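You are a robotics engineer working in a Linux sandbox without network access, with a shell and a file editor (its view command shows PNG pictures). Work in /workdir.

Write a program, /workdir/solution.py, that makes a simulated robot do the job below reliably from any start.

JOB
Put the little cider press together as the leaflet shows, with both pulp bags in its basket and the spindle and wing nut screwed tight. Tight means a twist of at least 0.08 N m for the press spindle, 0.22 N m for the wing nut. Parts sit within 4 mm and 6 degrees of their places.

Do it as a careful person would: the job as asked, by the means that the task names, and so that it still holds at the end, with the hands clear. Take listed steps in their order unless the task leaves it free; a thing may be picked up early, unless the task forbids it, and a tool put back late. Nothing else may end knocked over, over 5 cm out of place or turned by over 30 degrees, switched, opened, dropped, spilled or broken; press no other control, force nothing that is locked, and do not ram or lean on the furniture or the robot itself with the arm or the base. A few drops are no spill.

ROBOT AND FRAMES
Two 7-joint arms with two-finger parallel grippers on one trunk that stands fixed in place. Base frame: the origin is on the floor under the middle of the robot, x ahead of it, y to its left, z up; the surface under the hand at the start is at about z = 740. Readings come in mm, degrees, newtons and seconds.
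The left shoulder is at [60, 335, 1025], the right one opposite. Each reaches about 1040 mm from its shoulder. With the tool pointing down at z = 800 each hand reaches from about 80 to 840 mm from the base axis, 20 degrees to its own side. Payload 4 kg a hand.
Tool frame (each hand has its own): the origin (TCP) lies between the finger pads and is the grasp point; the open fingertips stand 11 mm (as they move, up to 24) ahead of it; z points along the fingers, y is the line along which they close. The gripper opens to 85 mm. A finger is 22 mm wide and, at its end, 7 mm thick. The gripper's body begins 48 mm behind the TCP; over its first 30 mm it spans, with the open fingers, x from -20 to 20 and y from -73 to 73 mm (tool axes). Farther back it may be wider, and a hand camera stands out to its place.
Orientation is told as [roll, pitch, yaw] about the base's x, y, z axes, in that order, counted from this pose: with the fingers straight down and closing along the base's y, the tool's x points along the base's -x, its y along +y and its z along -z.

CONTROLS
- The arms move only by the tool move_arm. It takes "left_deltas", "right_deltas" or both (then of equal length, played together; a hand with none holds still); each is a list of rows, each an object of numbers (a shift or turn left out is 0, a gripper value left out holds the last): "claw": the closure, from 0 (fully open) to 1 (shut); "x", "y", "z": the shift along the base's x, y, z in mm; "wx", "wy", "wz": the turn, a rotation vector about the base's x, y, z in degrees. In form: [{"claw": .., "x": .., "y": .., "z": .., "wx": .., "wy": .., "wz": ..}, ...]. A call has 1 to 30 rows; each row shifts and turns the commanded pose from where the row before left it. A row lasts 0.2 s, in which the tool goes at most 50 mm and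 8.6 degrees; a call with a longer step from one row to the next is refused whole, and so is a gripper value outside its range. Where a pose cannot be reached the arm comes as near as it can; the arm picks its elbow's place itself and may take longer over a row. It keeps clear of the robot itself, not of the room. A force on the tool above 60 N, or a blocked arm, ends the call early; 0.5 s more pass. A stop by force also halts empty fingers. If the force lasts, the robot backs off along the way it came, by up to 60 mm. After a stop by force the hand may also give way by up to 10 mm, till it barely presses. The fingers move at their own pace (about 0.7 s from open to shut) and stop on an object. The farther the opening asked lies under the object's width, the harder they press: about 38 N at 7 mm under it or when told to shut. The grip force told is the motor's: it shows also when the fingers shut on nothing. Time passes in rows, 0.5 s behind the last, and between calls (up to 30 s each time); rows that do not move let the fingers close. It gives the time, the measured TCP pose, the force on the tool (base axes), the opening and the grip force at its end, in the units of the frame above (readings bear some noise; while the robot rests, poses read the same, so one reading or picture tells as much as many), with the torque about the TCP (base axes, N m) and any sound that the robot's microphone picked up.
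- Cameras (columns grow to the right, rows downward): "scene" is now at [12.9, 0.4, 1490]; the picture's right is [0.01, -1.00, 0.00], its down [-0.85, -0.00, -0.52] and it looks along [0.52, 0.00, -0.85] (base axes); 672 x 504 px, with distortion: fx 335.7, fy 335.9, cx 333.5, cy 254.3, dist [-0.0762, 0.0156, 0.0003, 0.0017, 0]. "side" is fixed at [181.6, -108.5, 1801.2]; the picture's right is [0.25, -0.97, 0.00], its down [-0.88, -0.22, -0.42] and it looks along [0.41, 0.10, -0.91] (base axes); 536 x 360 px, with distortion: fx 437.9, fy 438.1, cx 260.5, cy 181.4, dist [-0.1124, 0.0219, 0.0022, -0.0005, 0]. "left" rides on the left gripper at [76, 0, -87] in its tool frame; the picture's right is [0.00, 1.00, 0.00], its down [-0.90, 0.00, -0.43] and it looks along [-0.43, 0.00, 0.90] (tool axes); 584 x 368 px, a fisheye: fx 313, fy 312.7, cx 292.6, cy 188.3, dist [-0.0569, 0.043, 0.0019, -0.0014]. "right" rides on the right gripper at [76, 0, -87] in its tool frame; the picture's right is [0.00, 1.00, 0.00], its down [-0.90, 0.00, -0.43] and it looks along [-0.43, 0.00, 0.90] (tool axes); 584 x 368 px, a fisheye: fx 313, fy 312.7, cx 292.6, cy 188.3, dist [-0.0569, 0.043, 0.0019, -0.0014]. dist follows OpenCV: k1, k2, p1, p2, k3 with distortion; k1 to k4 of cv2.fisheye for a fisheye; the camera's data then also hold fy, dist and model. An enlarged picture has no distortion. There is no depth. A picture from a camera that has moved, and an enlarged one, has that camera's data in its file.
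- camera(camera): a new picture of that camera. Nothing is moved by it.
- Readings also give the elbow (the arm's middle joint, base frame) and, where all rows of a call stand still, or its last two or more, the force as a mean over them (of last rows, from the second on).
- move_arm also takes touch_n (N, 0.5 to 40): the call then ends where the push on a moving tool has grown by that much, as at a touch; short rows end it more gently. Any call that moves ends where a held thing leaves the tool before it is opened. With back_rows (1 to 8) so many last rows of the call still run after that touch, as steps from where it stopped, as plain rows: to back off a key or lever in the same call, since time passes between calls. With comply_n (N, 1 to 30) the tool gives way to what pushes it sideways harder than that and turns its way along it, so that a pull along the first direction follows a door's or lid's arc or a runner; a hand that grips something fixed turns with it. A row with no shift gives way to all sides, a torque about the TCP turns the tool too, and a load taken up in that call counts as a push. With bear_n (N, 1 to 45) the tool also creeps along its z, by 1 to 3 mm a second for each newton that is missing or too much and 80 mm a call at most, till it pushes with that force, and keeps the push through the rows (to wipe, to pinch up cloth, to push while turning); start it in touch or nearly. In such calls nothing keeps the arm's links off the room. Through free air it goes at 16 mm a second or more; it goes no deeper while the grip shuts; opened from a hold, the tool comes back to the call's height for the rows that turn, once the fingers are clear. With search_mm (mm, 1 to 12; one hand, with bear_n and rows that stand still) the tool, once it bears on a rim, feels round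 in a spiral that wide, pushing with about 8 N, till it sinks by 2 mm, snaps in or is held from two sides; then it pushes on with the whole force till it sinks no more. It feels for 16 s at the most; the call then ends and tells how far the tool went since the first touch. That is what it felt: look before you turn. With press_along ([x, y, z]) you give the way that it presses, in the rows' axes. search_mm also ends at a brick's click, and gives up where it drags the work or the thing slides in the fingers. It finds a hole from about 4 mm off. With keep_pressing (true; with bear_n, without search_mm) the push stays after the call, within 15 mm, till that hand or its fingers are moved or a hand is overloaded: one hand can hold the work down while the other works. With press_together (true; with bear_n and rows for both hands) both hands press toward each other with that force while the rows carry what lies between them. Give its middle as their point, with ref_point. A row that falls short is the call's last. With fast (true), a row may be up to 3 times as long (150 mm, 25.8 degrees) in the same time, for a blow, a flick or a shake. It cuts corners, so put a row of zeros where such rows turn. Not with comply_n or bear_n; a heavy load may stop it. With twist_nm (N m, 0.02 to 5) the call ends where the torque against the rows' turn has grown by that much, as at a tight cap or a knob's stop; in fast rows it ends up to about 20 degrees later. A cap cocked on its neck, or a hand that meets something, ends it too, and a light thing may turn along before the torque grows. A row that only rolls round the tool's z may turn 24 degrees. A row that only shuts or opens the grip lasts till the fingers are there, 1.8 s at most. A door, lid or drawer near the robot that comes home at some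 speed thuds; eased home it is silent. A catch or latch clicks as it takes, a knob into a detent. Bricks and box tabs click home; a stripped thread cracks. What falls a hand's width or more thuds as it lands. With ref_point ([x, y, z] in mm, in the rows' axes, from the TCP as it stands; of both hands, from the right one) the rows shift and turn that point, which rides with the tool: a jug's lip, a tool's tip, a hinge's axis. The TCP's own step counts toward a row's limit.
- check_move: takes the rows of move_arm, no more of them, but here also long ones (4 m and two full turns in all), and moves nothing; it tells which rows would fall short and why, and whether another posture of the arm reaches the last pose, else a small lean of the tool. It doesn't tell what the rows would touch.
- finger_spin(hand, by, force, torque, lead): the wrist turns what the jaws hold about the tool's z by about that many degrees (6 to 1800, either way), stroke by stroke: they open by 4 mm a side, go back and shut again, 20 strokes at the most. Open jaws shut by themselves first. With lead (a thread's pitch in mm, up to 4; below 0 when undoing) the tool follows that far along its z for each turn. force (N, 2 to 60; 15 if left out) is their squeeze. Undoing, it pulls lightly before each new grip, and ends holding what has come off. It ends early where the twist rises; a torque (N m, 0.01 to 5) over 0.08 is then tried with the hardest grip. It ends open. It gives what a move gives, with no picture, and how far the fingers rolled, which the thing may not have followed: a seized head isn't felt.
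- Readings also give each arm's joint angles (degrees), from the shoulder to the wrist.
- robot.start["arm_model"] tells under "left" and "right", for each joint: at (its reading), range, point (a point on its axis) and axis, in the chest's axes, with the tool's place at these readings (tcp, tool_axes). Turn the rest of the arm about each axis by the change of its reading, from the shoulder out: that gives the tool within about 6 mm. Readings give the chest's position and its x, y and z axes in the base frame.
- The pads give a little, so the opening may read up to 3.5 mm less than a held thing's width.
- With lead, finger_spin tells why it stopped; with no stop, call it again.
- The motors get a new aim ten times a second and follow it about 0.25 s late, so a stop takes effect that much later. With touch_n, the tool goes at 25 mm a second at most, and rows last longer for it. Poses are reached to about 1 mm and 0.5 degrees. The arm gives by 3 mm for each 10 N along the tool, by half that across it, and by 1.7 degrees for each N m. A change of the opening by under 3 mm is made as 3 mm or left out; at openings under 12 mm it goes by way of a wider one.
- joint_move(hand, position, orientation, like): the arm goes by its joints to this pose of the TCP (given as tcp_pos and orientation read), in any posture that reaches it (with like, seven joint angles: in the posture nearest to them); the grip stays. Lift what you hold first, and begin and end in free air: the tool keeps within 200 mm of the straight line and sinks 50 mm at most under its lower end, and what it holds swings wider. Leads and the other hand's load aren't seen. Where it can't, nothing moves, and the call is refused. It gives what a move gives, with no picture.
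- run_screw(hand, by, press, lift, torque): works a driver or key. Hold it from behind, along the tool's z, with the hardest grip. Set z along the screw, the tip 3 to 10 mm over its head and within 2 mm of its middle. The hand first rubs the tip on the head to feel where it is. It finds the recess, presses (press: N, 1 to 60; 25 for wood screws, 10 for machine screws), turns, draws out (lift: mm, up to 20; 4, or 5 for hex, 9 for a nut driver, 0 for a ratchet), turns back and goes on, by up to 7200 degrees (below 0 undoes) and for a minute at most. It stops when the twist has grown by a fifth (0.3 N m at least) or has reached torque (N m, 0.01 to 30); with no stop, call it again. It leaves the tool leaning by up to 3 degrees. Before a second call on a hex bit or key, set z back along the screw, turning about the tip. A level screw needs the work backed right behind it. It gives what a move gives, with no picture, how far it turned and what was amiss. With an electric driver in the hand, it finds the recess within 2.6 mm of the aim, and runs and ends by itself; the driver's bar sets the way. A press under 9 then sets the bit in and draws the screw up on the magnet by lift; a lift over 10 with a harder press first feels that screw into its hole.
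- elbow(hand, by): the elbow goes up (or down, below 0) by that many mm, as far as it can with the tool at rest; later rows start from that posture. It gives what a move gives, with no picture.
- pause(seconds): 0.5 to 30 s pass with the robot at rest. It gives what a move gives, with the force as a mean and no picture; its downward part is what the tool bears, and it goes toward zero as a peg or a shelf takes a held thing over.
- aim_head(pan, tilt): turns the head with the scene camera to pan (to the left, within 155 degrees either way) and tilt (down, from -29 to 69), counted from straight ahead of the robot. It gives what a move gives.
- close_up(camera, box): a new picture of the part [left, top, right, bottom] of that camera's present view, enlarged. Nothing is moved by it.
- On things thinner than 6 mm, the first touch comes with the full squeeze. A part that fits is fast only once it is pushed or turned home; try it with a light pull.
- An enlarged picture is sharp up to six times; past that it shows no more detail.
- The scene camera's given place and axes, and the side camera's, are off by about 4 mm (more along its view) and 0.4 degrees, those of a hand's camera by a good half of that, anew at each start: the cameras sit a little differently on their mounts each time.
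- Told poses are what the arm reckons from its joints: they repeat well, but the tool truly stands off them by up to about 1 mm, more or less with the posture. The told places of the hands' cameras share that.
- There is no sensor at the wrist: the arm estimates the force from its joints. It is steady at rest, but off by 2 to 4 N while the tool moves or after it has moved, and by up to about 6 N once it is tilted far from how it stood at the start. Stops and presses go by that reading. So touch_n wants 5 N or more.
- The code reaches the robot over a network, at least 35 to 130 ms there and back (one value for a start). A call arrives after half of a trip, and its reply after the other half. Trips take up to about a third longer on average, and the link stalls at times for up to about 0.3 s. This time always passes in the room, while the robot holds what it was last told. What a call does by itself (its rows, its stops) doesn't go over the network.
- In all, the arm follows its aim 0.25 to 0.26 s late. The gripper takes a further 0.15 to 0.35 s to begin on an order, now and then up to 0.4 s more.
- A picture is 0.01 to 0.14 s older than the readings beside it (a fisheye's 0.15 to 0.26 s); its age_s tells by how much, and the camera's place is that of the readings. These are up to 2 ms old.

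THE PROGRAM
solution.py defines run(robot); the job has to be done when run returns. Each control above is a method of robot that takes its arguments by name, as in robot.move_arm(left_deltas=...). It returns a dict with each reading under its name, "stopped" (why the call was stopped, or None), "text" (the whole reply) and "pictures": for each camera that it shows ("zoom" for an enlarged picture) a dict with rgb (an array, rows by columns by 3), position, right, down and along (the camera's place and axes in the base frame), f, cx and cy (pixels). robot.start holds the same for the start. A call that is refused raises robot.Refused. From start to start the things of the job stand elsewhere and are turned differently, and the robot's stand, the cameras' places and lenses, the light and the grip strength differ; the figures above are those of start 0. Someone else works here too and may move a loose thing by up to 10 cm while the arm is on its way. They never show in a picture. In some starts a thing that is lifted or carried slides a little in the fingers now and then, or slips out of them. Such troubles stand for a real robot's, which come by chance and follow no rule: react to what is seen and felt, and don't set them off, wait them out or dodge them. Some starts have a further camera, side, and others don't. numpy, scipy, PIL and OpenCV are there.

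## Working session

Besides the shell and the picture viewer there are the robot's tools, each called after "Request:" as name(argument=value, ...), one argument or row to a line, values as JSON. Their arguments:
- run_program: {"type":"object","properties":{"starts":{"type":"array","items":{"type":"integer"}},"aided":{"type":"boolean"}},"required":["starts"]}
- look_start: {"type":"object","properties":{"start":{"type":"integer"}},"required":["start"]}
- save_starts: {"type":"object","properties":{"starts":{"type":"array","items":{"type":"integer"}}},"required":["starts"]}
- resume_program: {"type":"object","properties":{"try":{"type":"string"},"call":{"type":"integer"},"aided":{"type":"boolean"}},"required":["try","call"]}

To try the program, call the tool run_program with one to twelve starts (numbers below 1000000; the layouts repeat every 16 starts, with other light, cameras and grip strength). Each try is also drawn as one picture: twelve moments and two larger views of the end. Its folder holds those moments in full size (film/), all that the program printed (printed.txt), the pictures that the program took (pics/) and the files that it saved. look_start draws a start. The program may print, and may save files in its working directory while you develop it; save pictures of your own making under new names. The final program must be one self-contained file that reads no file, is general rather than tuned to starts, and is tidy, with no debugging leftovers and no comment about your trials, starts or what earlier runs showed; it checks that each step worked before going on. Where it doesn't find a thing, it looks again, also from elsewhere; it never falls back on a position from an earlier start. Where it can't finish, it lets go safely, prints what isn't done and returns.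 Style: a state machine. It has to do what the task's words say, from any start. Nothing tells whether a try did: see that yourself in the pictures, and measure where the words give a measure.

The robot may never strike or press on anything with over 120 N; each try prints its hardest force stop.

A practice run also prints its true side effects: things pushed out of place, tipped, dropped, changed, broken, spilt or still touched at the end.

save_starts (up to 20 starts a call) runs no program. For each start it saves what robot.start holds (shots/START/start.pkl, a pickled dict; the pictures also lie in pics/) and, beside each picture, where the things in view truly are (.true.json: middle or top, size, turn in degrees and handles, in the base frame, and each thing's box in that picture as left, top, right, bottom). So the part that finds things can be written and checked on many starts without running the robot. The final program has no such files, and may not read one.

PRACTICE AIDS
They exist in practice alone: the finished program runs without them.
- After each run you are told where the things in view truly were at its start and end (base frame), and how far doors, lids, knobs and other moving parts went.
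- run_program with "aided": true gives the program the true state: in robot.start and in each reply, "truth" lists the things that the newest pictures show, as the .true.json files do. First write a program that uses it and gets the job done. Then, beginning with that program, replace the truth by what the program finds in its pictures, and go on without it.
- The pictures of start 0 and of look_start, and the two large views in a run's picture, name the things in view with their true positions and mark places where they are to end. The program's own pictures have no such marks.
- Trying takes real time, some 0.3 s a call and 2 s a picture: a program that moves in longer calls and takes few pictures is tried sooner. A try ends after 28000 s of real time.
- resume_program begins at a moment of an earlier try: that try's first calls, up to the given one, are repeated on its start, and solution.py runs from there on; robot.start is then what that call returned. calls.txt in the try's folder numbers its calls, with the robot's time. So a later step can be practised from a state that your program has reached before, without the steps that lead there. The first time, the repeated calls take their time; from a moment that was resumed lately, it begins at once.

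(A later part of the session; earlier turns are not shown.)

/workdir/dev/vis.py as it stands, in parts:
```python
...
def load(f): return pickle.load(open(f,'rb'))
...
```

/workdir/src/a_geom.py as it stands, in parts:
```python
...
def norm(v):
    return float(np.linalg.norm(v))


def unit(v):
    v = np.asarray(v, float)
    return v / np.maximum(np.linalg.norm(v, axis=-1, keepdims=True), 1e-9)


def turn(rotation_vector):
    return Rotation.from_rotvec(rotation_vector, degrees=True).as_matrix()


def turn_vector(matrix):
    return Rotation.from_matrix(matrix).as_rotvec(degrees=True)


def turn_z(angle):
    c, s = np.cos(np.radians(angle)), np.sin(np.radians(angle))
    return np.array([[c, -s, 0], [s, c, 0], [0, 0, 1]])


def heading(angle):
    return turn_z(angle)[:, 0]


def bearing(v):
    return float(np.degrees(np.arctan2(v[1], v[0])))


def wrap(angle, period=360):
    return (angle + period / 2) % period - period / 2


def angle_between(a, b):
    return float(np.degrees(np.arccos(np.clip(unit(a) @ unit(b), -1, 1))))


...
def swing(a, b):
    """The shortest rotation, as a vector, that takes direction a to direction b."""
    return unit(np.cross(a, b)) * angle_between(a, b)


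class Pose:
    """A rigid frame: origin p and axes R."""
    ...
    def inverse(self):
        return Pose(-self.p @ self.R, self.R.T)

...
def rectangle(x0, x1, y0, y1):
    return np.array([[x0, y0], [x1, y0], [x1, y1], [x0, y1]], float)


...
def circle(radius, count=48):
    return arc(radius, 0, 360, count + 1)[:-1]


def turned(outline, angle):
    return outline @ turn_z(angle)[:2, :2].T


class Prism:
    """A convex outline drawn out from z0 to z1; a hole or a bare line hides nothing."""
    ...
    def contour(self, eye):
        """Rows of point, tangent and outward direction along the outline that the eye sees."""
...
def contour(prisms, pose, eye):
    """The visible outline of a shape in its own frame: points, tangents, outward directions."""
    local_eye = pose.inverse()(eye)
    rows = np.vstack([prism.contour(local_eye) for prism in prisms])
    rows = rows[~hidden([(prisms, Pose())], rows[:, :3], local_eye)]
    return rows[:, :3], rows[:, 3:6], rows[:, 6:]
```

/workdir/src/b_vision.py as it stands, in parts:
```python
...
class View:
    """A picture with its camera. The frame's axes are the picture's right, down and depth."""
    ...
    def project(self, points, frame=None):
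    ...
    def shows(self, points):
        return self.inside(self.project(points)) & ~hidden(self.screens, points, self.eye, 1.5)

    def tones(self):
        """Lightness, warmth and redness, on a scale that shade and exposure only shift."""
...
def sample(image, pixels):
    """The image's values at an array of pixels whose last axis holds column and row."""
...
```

```bash
cd /workdir; cat > dev/t5.py <<'E'
exec(open('/workdir/dev/vis.py').read())
import json
R={}
for s in range(16):
    d=load(f'shots/{s}/start.pkl'); v=View(d['pictures']['scene']); T=json.load(open(f'shots/{s}/pics/000_scene.true.json'))['things']
    g=np.array([[x,y,740] for x in range(400,720,10) for y in range(-400,500,10)]); tb=np.median(sample(v.tones(),v.project(g)),0)
    R.setdefault('table',[]).append(tb)
    for t in T:
        c=np.array(t['centre'])
        if 'hoop' in t['name']: P=c+np.c_[circle(60,12),np.full(12,9)]
        elif 'pan' in t['name']: P=c+np.c_[circle(50,30),np.full(30,15)]
        else: P=c+np.c_[circle(5,8),np.zeros(8)]
        R.setdefault(t['name'],[]).append(np.median(sample(v.tones(),v.project(P)),0)-tb)
for k,a in R.items(): print(k,*[np.round(np.percentile(a,q,axis=0),2) for q in (0,10,50,90,100)])
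for f,pts in (('006_start13/tile2',dict(nut=(430,195),wing=(475,187),washer=(390,265),leaf=(70,60),bag=(210,230))),('006_start4/tile2',dict(nut=(400,500),washer=(165,190),leaf=(90,40))),('006_start13/tile1',dict(holder=(200,160),rack=(100,380),board=(300,440)))):
    v=View(load(f'runs/{f}.pkl')); tb=np.median(v.tones().reshape(-1,3),0); print({k:np.round(v.tones()[p[1],p[0]]-tb,2) for k,p in pts.items()})
E
python3 dev/t5.py
```

```text
table [ 4.66 -0.   -0.01] [4.71 0.05 0.03] [4.82 0.14 0.06] [4.94 0.26 0.14] [4.96 0.28 0.16]
cider press pan [-1.3   0.79  0.83] [-1.15  0.93  0.91] [-0.98  1.06  1.01] [-0.81  1.14  1.1 ] [-0.78  1.19  1.14]
oak stave [-0.71  0.49  0.24] [-0.62  0.63  0.29] [-0.35  0.77  0.34] [-0.09  0.92  0.4 ] [0.06 0.99 0.42]
basket hoop [-1.08 -0.08 -0.03] [-1.07 -0.05 -0.01] [-0.97  0.01  0.01] [-0.77  0.04  0.03] [-0.66  0.06  0.04]
pulp bag [-1.75 -0.02  0.01] [-0.4   0.15  0.05] [0.19 0.31 0.1 ] [0.37 0.42 0.14] [0.46 0.49 0.18]
half round board [-0.16  0.27  0.04] [0.12 0.29 0.07] [0.32 0.38 0.1 ] [0.48 0.47 0.14] [0.61 0.56 0.19]
pressing block [-1.16  0.06  0.04] [-0.96  0.33  0.2 ] [-0.66  0.44  0.26] [-0.34  0.53  0.3 ] [0.54 0.55 0.31]
{'nut': array([-0.92,  1.06,  0.25], dtype=float32), 'wing': array([-0.99,  1.21,  0.27], dtype=float32), 'washer': array([0.07, 0.07, 0.03], dtype=float32), 'leaf': array([0.41, 0.  , 0.01], dtype=float32), 'bag': array([-0.09,  0.37,  0.14], dtype=float32)}
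{'nut': array([-0.04,  0.39,  0.12], dtype=float32), 'washer': array([0.17, 0.01, 0.  ], dtype=float32), 'leaf': array([ 0.42, -0.09, -0.02], dtype=float32)}
{'holder': array([-0.03,  0.67,  0.23], dtype=float32), 'rack': array([-0.01,  0.52,  0.17], dtype=float32), 'board': array([0.39, 0.25, 0.06], dtype=float32)}
```

```bash
cd /workdir; cat > src/c_parts.py <<'E'

# ---------------------------------------------------------------- the parts, each in its own frame with z = 0 at its foot

SOCKET_RADIUS = 55.3
SOCKET_BEARINGS = [22.5 + 45 * k for k in range(8)]
PAN_FLOOR, PAN_TOP = 36.0, 54.0
STAVE_LENGTH = 118.0
BASKET_TOP = PAN_FLOOR + STAVE_LENGTH
SPINDLE_LENGTH = 180.0

SOCKETS = [Prism(turned(wall, angle), PAN_FLOOR, PAN_TOP, 2.5, foot=False) for angle in SOCKET_BEARINGS for wall in (
    rectangle(60.7, 64.0, -20.2, 20.2), rectangle(46.6, 49.9, -17.2, 17.2),
    rectangle(49.9, 60.7, 17.6, 20.2), rectangle(49.9, 60.7, -20.2, -17.6))]
PAN = [Prism(circle(94, 72), 26, PAN_TOP, 5, solid=False), Prism(rectangle(-17, 17, -118, -93), 30, 46)]
STAVE = [Prism(rectangle(-5, 5, -17, 17), 0, STAVE_LENGTH - 2, 2), Prism(rectangle(-3, 3, -17, 17), 0, STAVE_LENGTH, 2)]
RACK = [Prism(rectangle(-50, 50, -105, 105), 0, 26, 4)]
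RACK_SLOTS = [Pose.at(x, y, 6) for x in (27.5, -27.5) for y in (-75, -25, 25, 75)]
HOOP = [Prism(circle(67.5, 72), 0, 18.5, 4, solid=False), Prism(circle(53.5, 72), 15, 18.5, 4, hole=True)]
HOLDER = [Prism(rectangle(-22, 22, -22, 22), 0, 40)]
SPINDLE = [Prism(circle(7, 24), 0, SPINDLE_LENGTH, 2)]
BAG = [Prism(np.vstack([arc(44.5, -68, 68, 13) - [27.5, 0], [[-14.5, 41], [-18, 36], [-18, -36], [-14.5, -41]]]), 0, 103)]
BOARD = [Prism(arc(47.6, -88.8, 88.8, 25), 0, 12), Prism(rectangle(15.5, 45.5, -6, 6), 12, 27, 2)]
BLOCK = [Prism(rectangle(-28, 28, -11, 11), 0, 24, 2)]
WASHER = [Prism(circle(28), 0, 8, 2.5, solid=False), Prism(circle(7.5, 24), 4, 7, 2, hole=True)]
NUT = [Prism(circle(16, 36), 0, 24, 2), Prism(circle(7.2, 24), 12, 24, 2, hole=True)] + [
    Prism(turned(piece, angle), low, high, 2) for angle in (0, 180) for piece, low, high in (
        (rectangle(15, 27, -4.2, 4.2), 4, 27), (rectangle(27, 39, -4.2, 4.2), 8, 32), (rectangle(39, 50, -4.2, 4.2), 14, 34.5))]

RED = vec(1, 0, 0.5)

E
cat > src/d_arm.py <<'E'

# ---------------------------------------------------------------- the arms

TOOL_DOWN = np.diag([-1.0, 1.0, -1.0])
CAMERA = Pose((75.6, 0, -86.5), np.array([[0, 1, 0], [-0.9027, 0, -0.4302], [-0.4302, 0, 0.9027]]).T)
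WRIST_TO_TCP = 309.5
UPPER_ARM, FOREARM = 420.8, 314.4
LONGEST_REACH = 724.0
FULLY_OPEN = 85.0


class Trouble(Exception):
    """A step did not go as planned."""


class Lost(Trouble):
    """The held part has left the fingers."""


def fingertip(opening):
    """How far the fingertips stand ahead of the TCP."""
    return float(np.interp(opening, [12, 25, 42, 64, 85], [24, 23.6, 22, 17.7, 11]))


def finger_prisms(opening):
    """Fingers and palm in the tool's frame."""
    inner, tip = opening / 2, fingertip(opening)
    pieces = [(11, inner, inner + 8, tip - 20, tip), (11, inner, inner + 11, tip - 38, tip - 20),
              (15, inner + 1, inner + 25, tip - 52, tip - 35), (19, 0.5 * inner + 6, 50 + 0.5 * inner, -80, tip - 52)]
    return [Prism(rectangle(-x, x, *sorted((s * y0, s * y1))), z0, z1, 10) for s in (1, -1)
            for x, y0, y1, z0, z1 in pieces] + [Prism(rectangle(-20, 20, -35, 35), -80, -48, 10)]


class Stance:
    """A place of the tool: its TCP, its yaw counted through whole turns, and its lean as a level rotation vector."""

    def __init__(self, p, yaw, lean=(0, 0, 0)):
        self.p, self.yaw, self.lean = np.array(p, float), float(yaw), np.array(lean, float)

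    @staticmethod
    def of(pose, near_yaw):
        lean = swing(-UP, pose.R[:, 2])
        yaw = bearing(turn(-lean) @ -pose.R[:, 0])
        return Stance(pose.p, near_yaw + wrap(yaw - near_yaw), lean)

    @property
    def pose(self):
        return Pose(self.p, turn(self.lean) @ turn_z(self.yaw) @ TOOL_DOWN)

    def shifted(self, by):
        return Stance(self.p + by, self.yaw, self.lean)

    def at_height(self, z):
        return self.shifted(UP * (z - self.p[2]))

    def angle_to(self, other):
        return float(np.hypot(other.yaw - self.yaw, norm(other.lean - self.lean)))

    def toward(self, other, share):
        return Stance(self.p + (other.p - self.p) * share, self.yaw + (other.yaw - self.yaw) * share,
                      self.lean + (other.lean - self.lean) * share)

    def steps(self, other, length, angle):
        count = max(1, int(np.ceil(max(norm(other.p - self.p) / length, self.angle_to(other) / angle))))
        return [self.toward(other, (i + 1) / count) for i in range(count)]


def row_between(a, b):
    step = np.r_[b.p - a.p, turn_vector(b.pose.R @ a.pose.R.T)]
    return dict(zip(("x", "y", "z", "wx", "wy", "wz"), map(float, step)))


class Link:
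    """The robot with its latest readings."""

    def __init__(self, robot):
        self.robot, self.readings = robot, dict(robot.start)

    def call(self, name, **arguments):
        try:
            reply = getattr(self.robot, name)(**arguments)
        except self.robot.Refused as refusal:
            raise Trouble(f"{name} was refused: {refusal}") from refusal
        self.readings.update(reply)
        return reply

    def enlarge(self, camera, whole, points):
        """An enlarged picture that holds the points; whole is the camera's present view."""
        pixels = whole.project(points)
        low, high = pixels.min(0).clip(0, whole.size - 30), pixels.max(0).clip(30, whole.size)
        box = np.r_[np.floor(low), np.ceil(np.maximum(high, low + 30))]
        return self.call("close_up", camera=camera, box=[int(b) for b in box])["pictures"]["zoom"]


class Arm:
    def __init__(self, link, name):
        self.link, self.name, self.side = link, name, 1 if name == "left" else -1
        self.shoulder = vec(60, 335 * self.side, 1025)
        self.lens = link.robot.start["pictures"][name]
        self.mount = np.zeros(6)
        self.bias = np.zeros(3)
        self.load = None
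        self.goal = self.stance

    def reading(self, name):
        return np.array(self.link.readings[f"{self.name}_{name}"], float)

    @property
    def opening(self):
        return float(self.reading("opening"))

    @property
    def pose(self):
        """The tool's measured pose, as the latest picture's camera data would tell it."""
        axes = Rotation.from_euler("xyz", self.reading("orientation"), degrees=True).as_matrix()
        return Pose(self.reading("tcp_pos") + self.bias, axes @ TOOL_DOWN)

    @property
    def stance(self):
        pose = self.pose
        forearm = bearing(self.wrist(pose) - self.reading("elbow"))
        return Stance.of(pose, forearm + self.side * (180 - self.reading("joint angles")[6]))

    @staticmethod
    def wrist(pose):
        return pose.p - WRIST_TO_TCP * pose.R[:, 2]

    def roll(self, stance):
        """How far the hand is rolled from the stop of its last joint."""
        return self.side * (stance.yaw - bearing(self.wrist(stance.pose) - self.shoulder))

    def stance_for(self, pose):
        return Stance.of(pose, bearing(self.wrist(pose) - self.shoulder) + 175 * self.side)

    def reaches(self, stance, spare=0.0):
        pose = stance.pose
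        span = self.wrist(pose) - self.shoulder
        length = norm(span)
        if not 260 < length < LONGEST_REACH - spare or not 8 < self.roll(stance) < 338:
            return False
        bend = np.degrees(np.arccos((length ** 2 + FOREARM ** 2 - UPPER_ARM ** 2) / (2 * length * FOREARM)))
        forearm = turn(unit(np.cross(UP, span)) * bend) @ span
        return angle_between(forearm, pose.R[:, 2]) < 112

    def play(self, rows, **options):
        """Sends rows. Gives whether they all ran."""
        for first in range(0, len(rows), 30):
            reply = self.link.call("move_arm", **{f"{self.name}_deltas": rows[first:first + 30]}, **options)
            if reply["stopped"] or options.get("bear_n"):
                self.goal = self.stance
            self.check_load()
            if reply["stopped"]:
                return False
        return True

    def check_load(self):
        if self.load and self.opening < self.load.width - 4.5:
            raise Lost(f"the {self.load.kind.name} has left the fingers")

    def rows(self, path, pace):
        rows, here = [], self.goal
        for stance in path:
            for step in here.steps(stance, pace, 8.0):
                rows.append(row_between(here, step))
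                here = step
        self.goal = here
        return rows

    def move(self, *path, pace=35.0, opening=None):
        """Goes through free air along the stances."""
        measured = self.stance
        if norm(measured.p - self.goal.p) > 1.5 or measured.angle_to(self.goal) > 0.7:
            self.goal = measured
        rows = self.rows(path, pace) + [{"x": 0.0}]
        if opening is not None:
            rows[0]["claw"] = self.closure(opening)
        if not self.play(rows):
            raise Trouble(f"the {self.name} arm was stopped: {self.link.readings['stopped']}")
        if norm(self.pose.p - self.goal.p) > 15 or self.stance.angle_to(self.goal) > 5:
            self.goal = self.stance
            raise Trouble(f"the {self.name} arm fell short")

    def settle(self, stance, within=0.4):
        """Goes to a nearby stance and takes out what the play in the joints leaves."""
        for _ in range(4):
            measured = self.stance
            off = norm(measured.p - stance.p)
            if off < within and measured.angle_to(stance) < 0.35:
                break
            self.goal = measured
            self.play(self.rows([measured.toward(stance, 1 if off > 1.5 else 0.65)], 15) + [{"x": 0.0}])
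        self.goal = stance

    def feel(self, stance, force=8.0, pace=4.0):
        """Goes slowly toward a stance. Gives whether it got there without a touch."""
        return self.play(self.rows([stance], pace), touch_n=force)

    def bear(self, force, rows=3, **options):
        self.play([{"x": 0.0}] * rows, bear_n=force, **options)

    @staticmethod
    def closure(opening):
        return float(np.interp(opening, [0, 12.4, 25.2, 42.4, 64.3, 85.2], [1, 0.85, 0.7, 0.5, 0.25, 0]))

    def set_opening(self, opening):
        self.play([{"claw": self.closure(opening)}])

    def look(self, points, screens=()):
        """An enlarged picture of the points from the hand's camera."""
        frame = self.pose * CAMERA
        whole = View(dict(self.lens, position=frame.p, right=frame.R[:, 0], down=frame.R[:, 1], along=frame.R[:, 2]))
        view = View(self.link.enlarge(self.name, whole, points), self.mount, screens)
        view.tool = view.told * CAMERA.inverse()
        view.screens.append((finger_prisms(self.opening), view.tool))
        shift = view.tool.p - self.pose.p
        self.bias, self.goal = self.bias + shift, self.goal.shifted(shift)
        return view

    def facing(self, point, distance, yaw, tilt=0.0, aside=0.0):
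        """The stance in which the camera looks at a point; a tilt makes it look more steeply down."""
        stance = Stance((0, 0, 0), yaw, tilt * heading(yaw + 90))
        frame = stance.pose * CAMERA
        return stance.shifted(point - frame(vec(aside, 0, distance)))


def around(point, radius, rise=None):
    """Points that span a drum about a point."""
    ring = np.c_[circle(radius, 8), np.zeros(8)] + point
    return ring if rise is None else np.vstack([ring, ring + UP * rise])

E
cat > dev/dbg.py <<'E'

import pickle as _pk
def ps(p): return '(%.1f %.1f %.1f yaw %.1f tilt %.1f)'%(*p.p,p.yaw,p.tilt)
def rnd(x,n=1): return np.round(np.array(x,float),n).tolist()
def draw(view,prisms,pose,im=None,col=(0,255,0)):
    if im is None: im=view.rgb[:,:,::-1].copy()
    P,_,_=contour(prisms,pose,view.eye); P=pose(P); P=P[view.shows(P)]
    for u in view.project(P): cv2.circle(im,tuple(np.round(u*16).astype(int)),12,col,-1,cv2.LINE_AA,4)
    return im
def keep(name,view,*bodies):
    im=view.rgb[:,:,::-1].copy()
    for (pr,po),c in zip(bodies,[(0,255,0),(255,255,0),(255,0,255),(0,255,255)]*9): draw(view,pr,po,im,c)
    cv2.imwrite(name+'.png',im)
    d=dict(view.__dict__); d['cache']={}
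    def enc(x):
        if isinstance(x,Pose): return ('P',x.p,x.R)
        if isinstance(x,Prism): return ('Q',x.__dict__)
        if isinstance(x,(list,tuple)): return [enc(y) for y in x]
        return x
    _pk.dump(({k:enc(v) for k,v in d.items()},enc(bodies)),open(name+'.vw','wb'))
def tr(link,name,near):
    t=[t for t in link.readings.get('truth',[]) if name in t['name']]
    if not t: return None
    t=min(t,key=lambda t:np.linalg.norm(np.array(t['centre'])-near)); return t['centre'],t['yaw'],t['tilt']
def extra(link): return [l for l in link.readings['text'].split('\n') if not l.startswith(('left_','right_','chest','head','t:','left joints','right joints'))]
E
cat > dev/e5.py <<'E'
class Ld:
    def __init__(s,w): s.width=w; s.kind=s; s.name='x'
def run(robot):
    link=Link(robot); L=Arm(link,'left'); R=Arm(link,'right'); L.mount=vec(2.13,.5,-5.3,0,-.15,-.31)
    R.move(Stance([320,-450,1060],-60))
    pan=Pose.at(589.1,104.2,740,-15.7); rack=Pose.at(492.5,360,740)
    seats=sorted([Pose.at(*(SOCKET_RADIUS*heading(a)[:2]),PAN_FLOOR,a) for a in SOCKET_BEARINGS],key=lambda s:-norm((pan*s).p-L.shoulder))
    done=[]
    L.move(Stance([470,330,1010],90),opening=24)
    for k,(slot,seat) in enumerate(zip(RACK_SLOTS,seats)):
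        st=rack*slot; g=Stance(st(vec(0,0,112)),90)
        L.move(g.at_height(1010),g.at_height(895)); 
        v=L.look(around(st(vec(0,0,90)),30,28)); f,q=fit([v],STAVE,st,spreads=(3,3,0,0,0,2),reaches=(3,1.5,.8)); keep('pre%d'%k,v,(STAVE,f))
        g=Stance(f(vec(0,0,112)),90); L.settle(g.at_height(895)); L.feel(g); L.set_opening(0); hold=L.pose.inverse()*f; L.load=Ld(10)
        print(k,'rack',ps(f),round(q,2))
        opts=[]
        for flip in (0,180):
            s=L.stance_for(pan*seat*Pose.at(yaw=flip)*hold.inverse())
            if L.reaches(s): opts.append((sum(norm((pan*d).p[:2]-(s.pose*CAMERA).p[:2])<55 for d in done),abs(s.yaw-120),flip,s))
        _,_,flip,s=min(opts,key=lambda o:o[:2]); se=seat*Pose.at(yaw=flip)
        L.move(g.at_height(900),pace=12); L.move(g.at_height(1005),s.at_height(1005),s.shifted(UP*50)); L.move(s.shifted(UP*22),pace=12)
        for it in range(3):
            held=L.pose*hold
            v=L.look(np.vstack([around((pan*se)(vec(0,0,18)),45),held(vec(0,0,122))]),[(STAVE,pan*d) for d in done])
            held,q2=fit([v],STAVE[:1],v.tool*hold,spreads=(1,1.5,1,1,.5,.5),reaches=(3,1.5,.8,.5)); h2=v.tool.inverse()*held
            v.screens.append((STAVE,held)); pan,q=fit([v],SOCKETS,pan,spreads=(3,3,0,0,0,1),reaches=(2,1.2,.7),contrast=RED); v.screens.pop()
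            if it==0: keep('over%d'%k,v,(STAVE[:1],held),(SOCKETS,pan))
            e=(pan*se).inverse()*held
            print('   pan',ps(pan),round(q,2),'held',rnd((hold.inverse()*h2).p),rnd(turn_vector((hold.inverse()*h2).R)),round(q2,2),'err',rnd(e.p,2),rnd(turn_vector(e.R)),tr(link,'stave',held.p+[0,0,59]))
            s=Stance.of(pan*se*h2.inverse(),s.yaw)
            if norm(e.p[:2])<.25: break
            L.settle(s.shifted(UP*21),.25)
            if norm(e.p[:2])<1: break
        L.feel(s.shifted(-UP*2),6,3); e=(pan*se).inverse()*L.pose*h2; print('   touch',rnd(e.p,2))
        if e.p[2]>6:
            t0=link.readings['t']; L.bear(10,search_mm=2.5); e=(pan*se).inverse()*L.pose*h2; print('   search',round(link.readings['t']-t0,1),rnd(e.p,2))
        L.load=None; L.set_opening(24); L.move(L.stance.shifted(UP*45),pace=12); done.append(seat); L.move(L.goal.at_height(1000))
    L.move(L.facing(pan(vec(0,0,154)),230,100,20),opening=85); v=L.look(around(pan(vec(0,0,154)),70)); keep('ring',v,*[(STAVE,pan*d) for d in done])
E
cat src/[a-d]_*.py dev/dbg.py dev/e5.py > solution.py
```

```text
(no output)
```

Request:
run_program(
  starts=[8],
  aided=true,
)

```text
start 8: the program ran to its end; ended at 310 s after 220 calls; force stops 0; side effects: none; picture: runs/008_start8/film.png
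truly, at the start (base frame, mm): cider press pan middle [585.0, 92.0, 767.0], turned -16.0 degrees; oak stave middle [465.0, 435.0, 805.0], turned -90.0 degrees; oak stave middle [465.0, 385.0, 805.0], turned -90.0 degrees; oak stave middle [465.0, 335.0, 805.0], turned -90.0 degrees; oak stave middle [465.0, 285.0, 805.0], turned -90.0 degrees; oak stave middle [520.0, 435.0, 805.0], turned -90.0 degrees; oak stave middle [520.0, 385.0, 805.0], turned -90.0 degrees; oak stave middle [520.0, 335.0, 805.0], turned -90.0 degrees; oak stave middle [520.0, 285.0, 805.0], turned -90.0 degrees; basket hoop middle [712.0, 432.0, 749.0], turned -67.0 degrees; pulp bag middle [547.0, -92.0, 792.0], turned 107.0 degrees; half round board middle [609.0, -274.0, 753.0], turned -80.0 degrees; pressing block middle [564.0, -185.0, 752.0], turned -55.0 degrees; pulp bag middle [463.0, -268.0, 792.0], turned -55.0 degrees; half round board middle [471.0, -170.0, 753.0], turned -90.0 degrees; pressing block middle [450.0, -392.0, 752.0], turned -169.0 degrees
truly, at the end (base frame, mm): cider press pan middle [585.0, 92.0, 767.0], turned -16.0 degrees; oak stave middle [545.0, 138.0, 835.0], turned -128.0 degrees; oak stave middle [534.0, 97.0, 835.0], turned 97.0 degrees; oak stave middle [582.0, 158.0, 835.0], turned -173.0 degrees; oak stave middle [554.0, 61.0, 835.0], turned -38.0 degrees; oak stave middle [622.0, 147.0, 835.0], turned -38.0 degrees; oak stave middle [595.0, 49.0, 835.0], turned -173.0 degrees; oak stave middle [643.0, 110.0, 835.0], turned 97.0 degrees; oak stave middle [632.0, 70.0, 835.0], turned -128.0 degrees; basket hoop middle [712.0, 432.0, 749.0], turned -67.0 degrees; pulp bag middle [547.0, -92.0, 792.0], turned 107.0 degrees; half round board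 middle [609.0, -274.0, 753.0], turned -80.0 degrees; pressing block middle [564.0, -185.0, 752.0], turned -55.0 degrees; pulp bag middle [463.0, -268.0, 792.0], turned -55.0 degrees; half round board middle [471.0, -170.0, 753.0], turned -90.0 degrees; pressing block middle [450.0, -392.0, 752.0], turned -169.0 degrees
.0, 149.0, 855.0], -38.0, 1)
   pan (589.0 104.1 740.0 yaw -15.3 tilt 0.0) 0.5 held [-0.4, -0.7, 0.7] [-0.2, 0.1, 0.0] 1.0 err [0.72, -1.33, 21.18] [-0.5, -0.3, 0.0] ([622.0, 148.0, 856.0], -38.0, 0)
   touch [-0.39, -1.89, 0.49]
4 rack (465.7 284.5 746.0 yaw -0.1 tilt 0.0) 0.64
   pan (589.0 104.3 740.0 yaw -15.9 tilt 0.0) 0.44 held [0.1, -1.4, 0.3] [-0.5, -0.2, 0.0] 1.0 err [0.11, -1.86, 22.22] [-0.3, -0.2, 0.4] ([553.0, 61.0, 857.0], -38.0, 0)
   pan (588.7 104.1 740.0 yaw -15.9 tilt 0.0) 0.44 held [-0.0, -1.0, 0.2] [0.0, -0.2, -0.0] 0.97 err [-0.14, 0.13, 20.91] [0.5, 0.2, -0.1] ([552.0, 62.0, 856.0], -38.0, 1)
   touch [-0.32, -0.52, 18.12]
   search 4.8 [1.2, -2.82, 0.41]
5 rack (466.1 334.2 746.0 yaw -0.2 tilt 0.0) 0.76
   pan (589.8 104.5 740.0 yaw -15.2 tilt 0.0) 0.36 held [-0.5, -0.6, 1.6] [0.3, 0.2, -0.0] 0.98 err [-1.36, -0.45, 22.54] [0.4, 0.4, -0.7] ([583.0, 160.0, 856.0], -173.0, 0)
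   pan (589.6 104.0 740.0 yaw -15.3 tilt 0.0) 0.29 held [-0.6, -1.4, 1.1] [-0.4, 0.2, -0.0] 0.99 err [-1.33, -0.62, 20.63] [-0.7, -0.0, -0.1] ([584.0, 160.0, 855.0], -172.0, 0)
   pan (590.0 104.8 740.0 yaw -15.0 tilt 0.0) 0.43 held [-0.7, -0.5, 1.5] [0.4, 0.3, -0.0] 0.96 err [0.99, 1.13, 21.07] [1.0, 0.0, -0.4] ([584.0, 158.0, 855.0], -172.0, 1)
   touch [0.81, -0.59, 19.08]
   search 18.4 [0.52, -1.03, 1.28]
6 rack (465.9 384.2 746.0 yaw -0.0 tilt 0.0) 0.68
   pan (589.9 103.7 740.0 yaw -15.6 tilt 0.0) 0.36 held [-0.5, -1.6, -0.1] [-0.9, 0.1, 0.0] 1.0 err [-1.36, -1.59, 21.25] [-0.9, 0.0, 0.4] ([535.0, 96.0, 857.0], 97.0, 0)
   pan (589.7 103.4 740.0 yaw -15.7 tilt 0.0) 0.4 held [-0.6, 1.3, 2.1] [1.2, 0.1, -0.0] 1.0 err [-0.65, 2.94, 22.64] [2.2, 0.1, -0.1] ([534.0, 95.0, 856.0], 97.0, 1)
   pan (590.0 103.7 740.0 yaw -15.6 tilt 0.0) 0.36 held [-0.7, 0.2, 1.5] [0.4, 0.2, 0.1] 1.0 err [-0.44, -1.11, 19.65] [-0.6, 0.1, -0.1] ([534.0, 96.0, 853.0], 97.0, 1)
   touch [0.22, -1.18, 1.44]
7 rack (465.9 434.6 746.0 yaw -0.3 tilt 0.0) 0.77
   pan (589.1 104.6 740.0 yaw -15.6 tilt 0.0) 0.18 held [-0.1, -1.4, 0.5] [-0.4, 0.1, -0.0] 1.0 err [1.36, -1.34, 22.55] [-0.4, 0.3, 0.1] ([547.0, 138.0, 857.0], -128.0, 0)
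   pan (588.8 104.9 740.0 yaw -15.7 tilt 0.0) 0.15 held [-0.3, 1.3, 1.4] [1.3, 0.1, -0.0] 1.0 err [0.4, 2.4, 21.98] [1.6, -0.0, 0.3] ([546.0, 140.0, 856.0], -128.0, 0)
   pan (588.8 104.5 740.0 yaw -15.7 tilt 0.0) 0.11 held [-0.2, 0.1, 1.0] [0.6, 0.1, 0.0] 1.0 err [0.37, -0.78, 20.94] [-0.5, -0.0, 0.4] ([546.0, 139.0, 855.0], -128.0, 1)
   touch [0.6, -1.3, 1.35]
```

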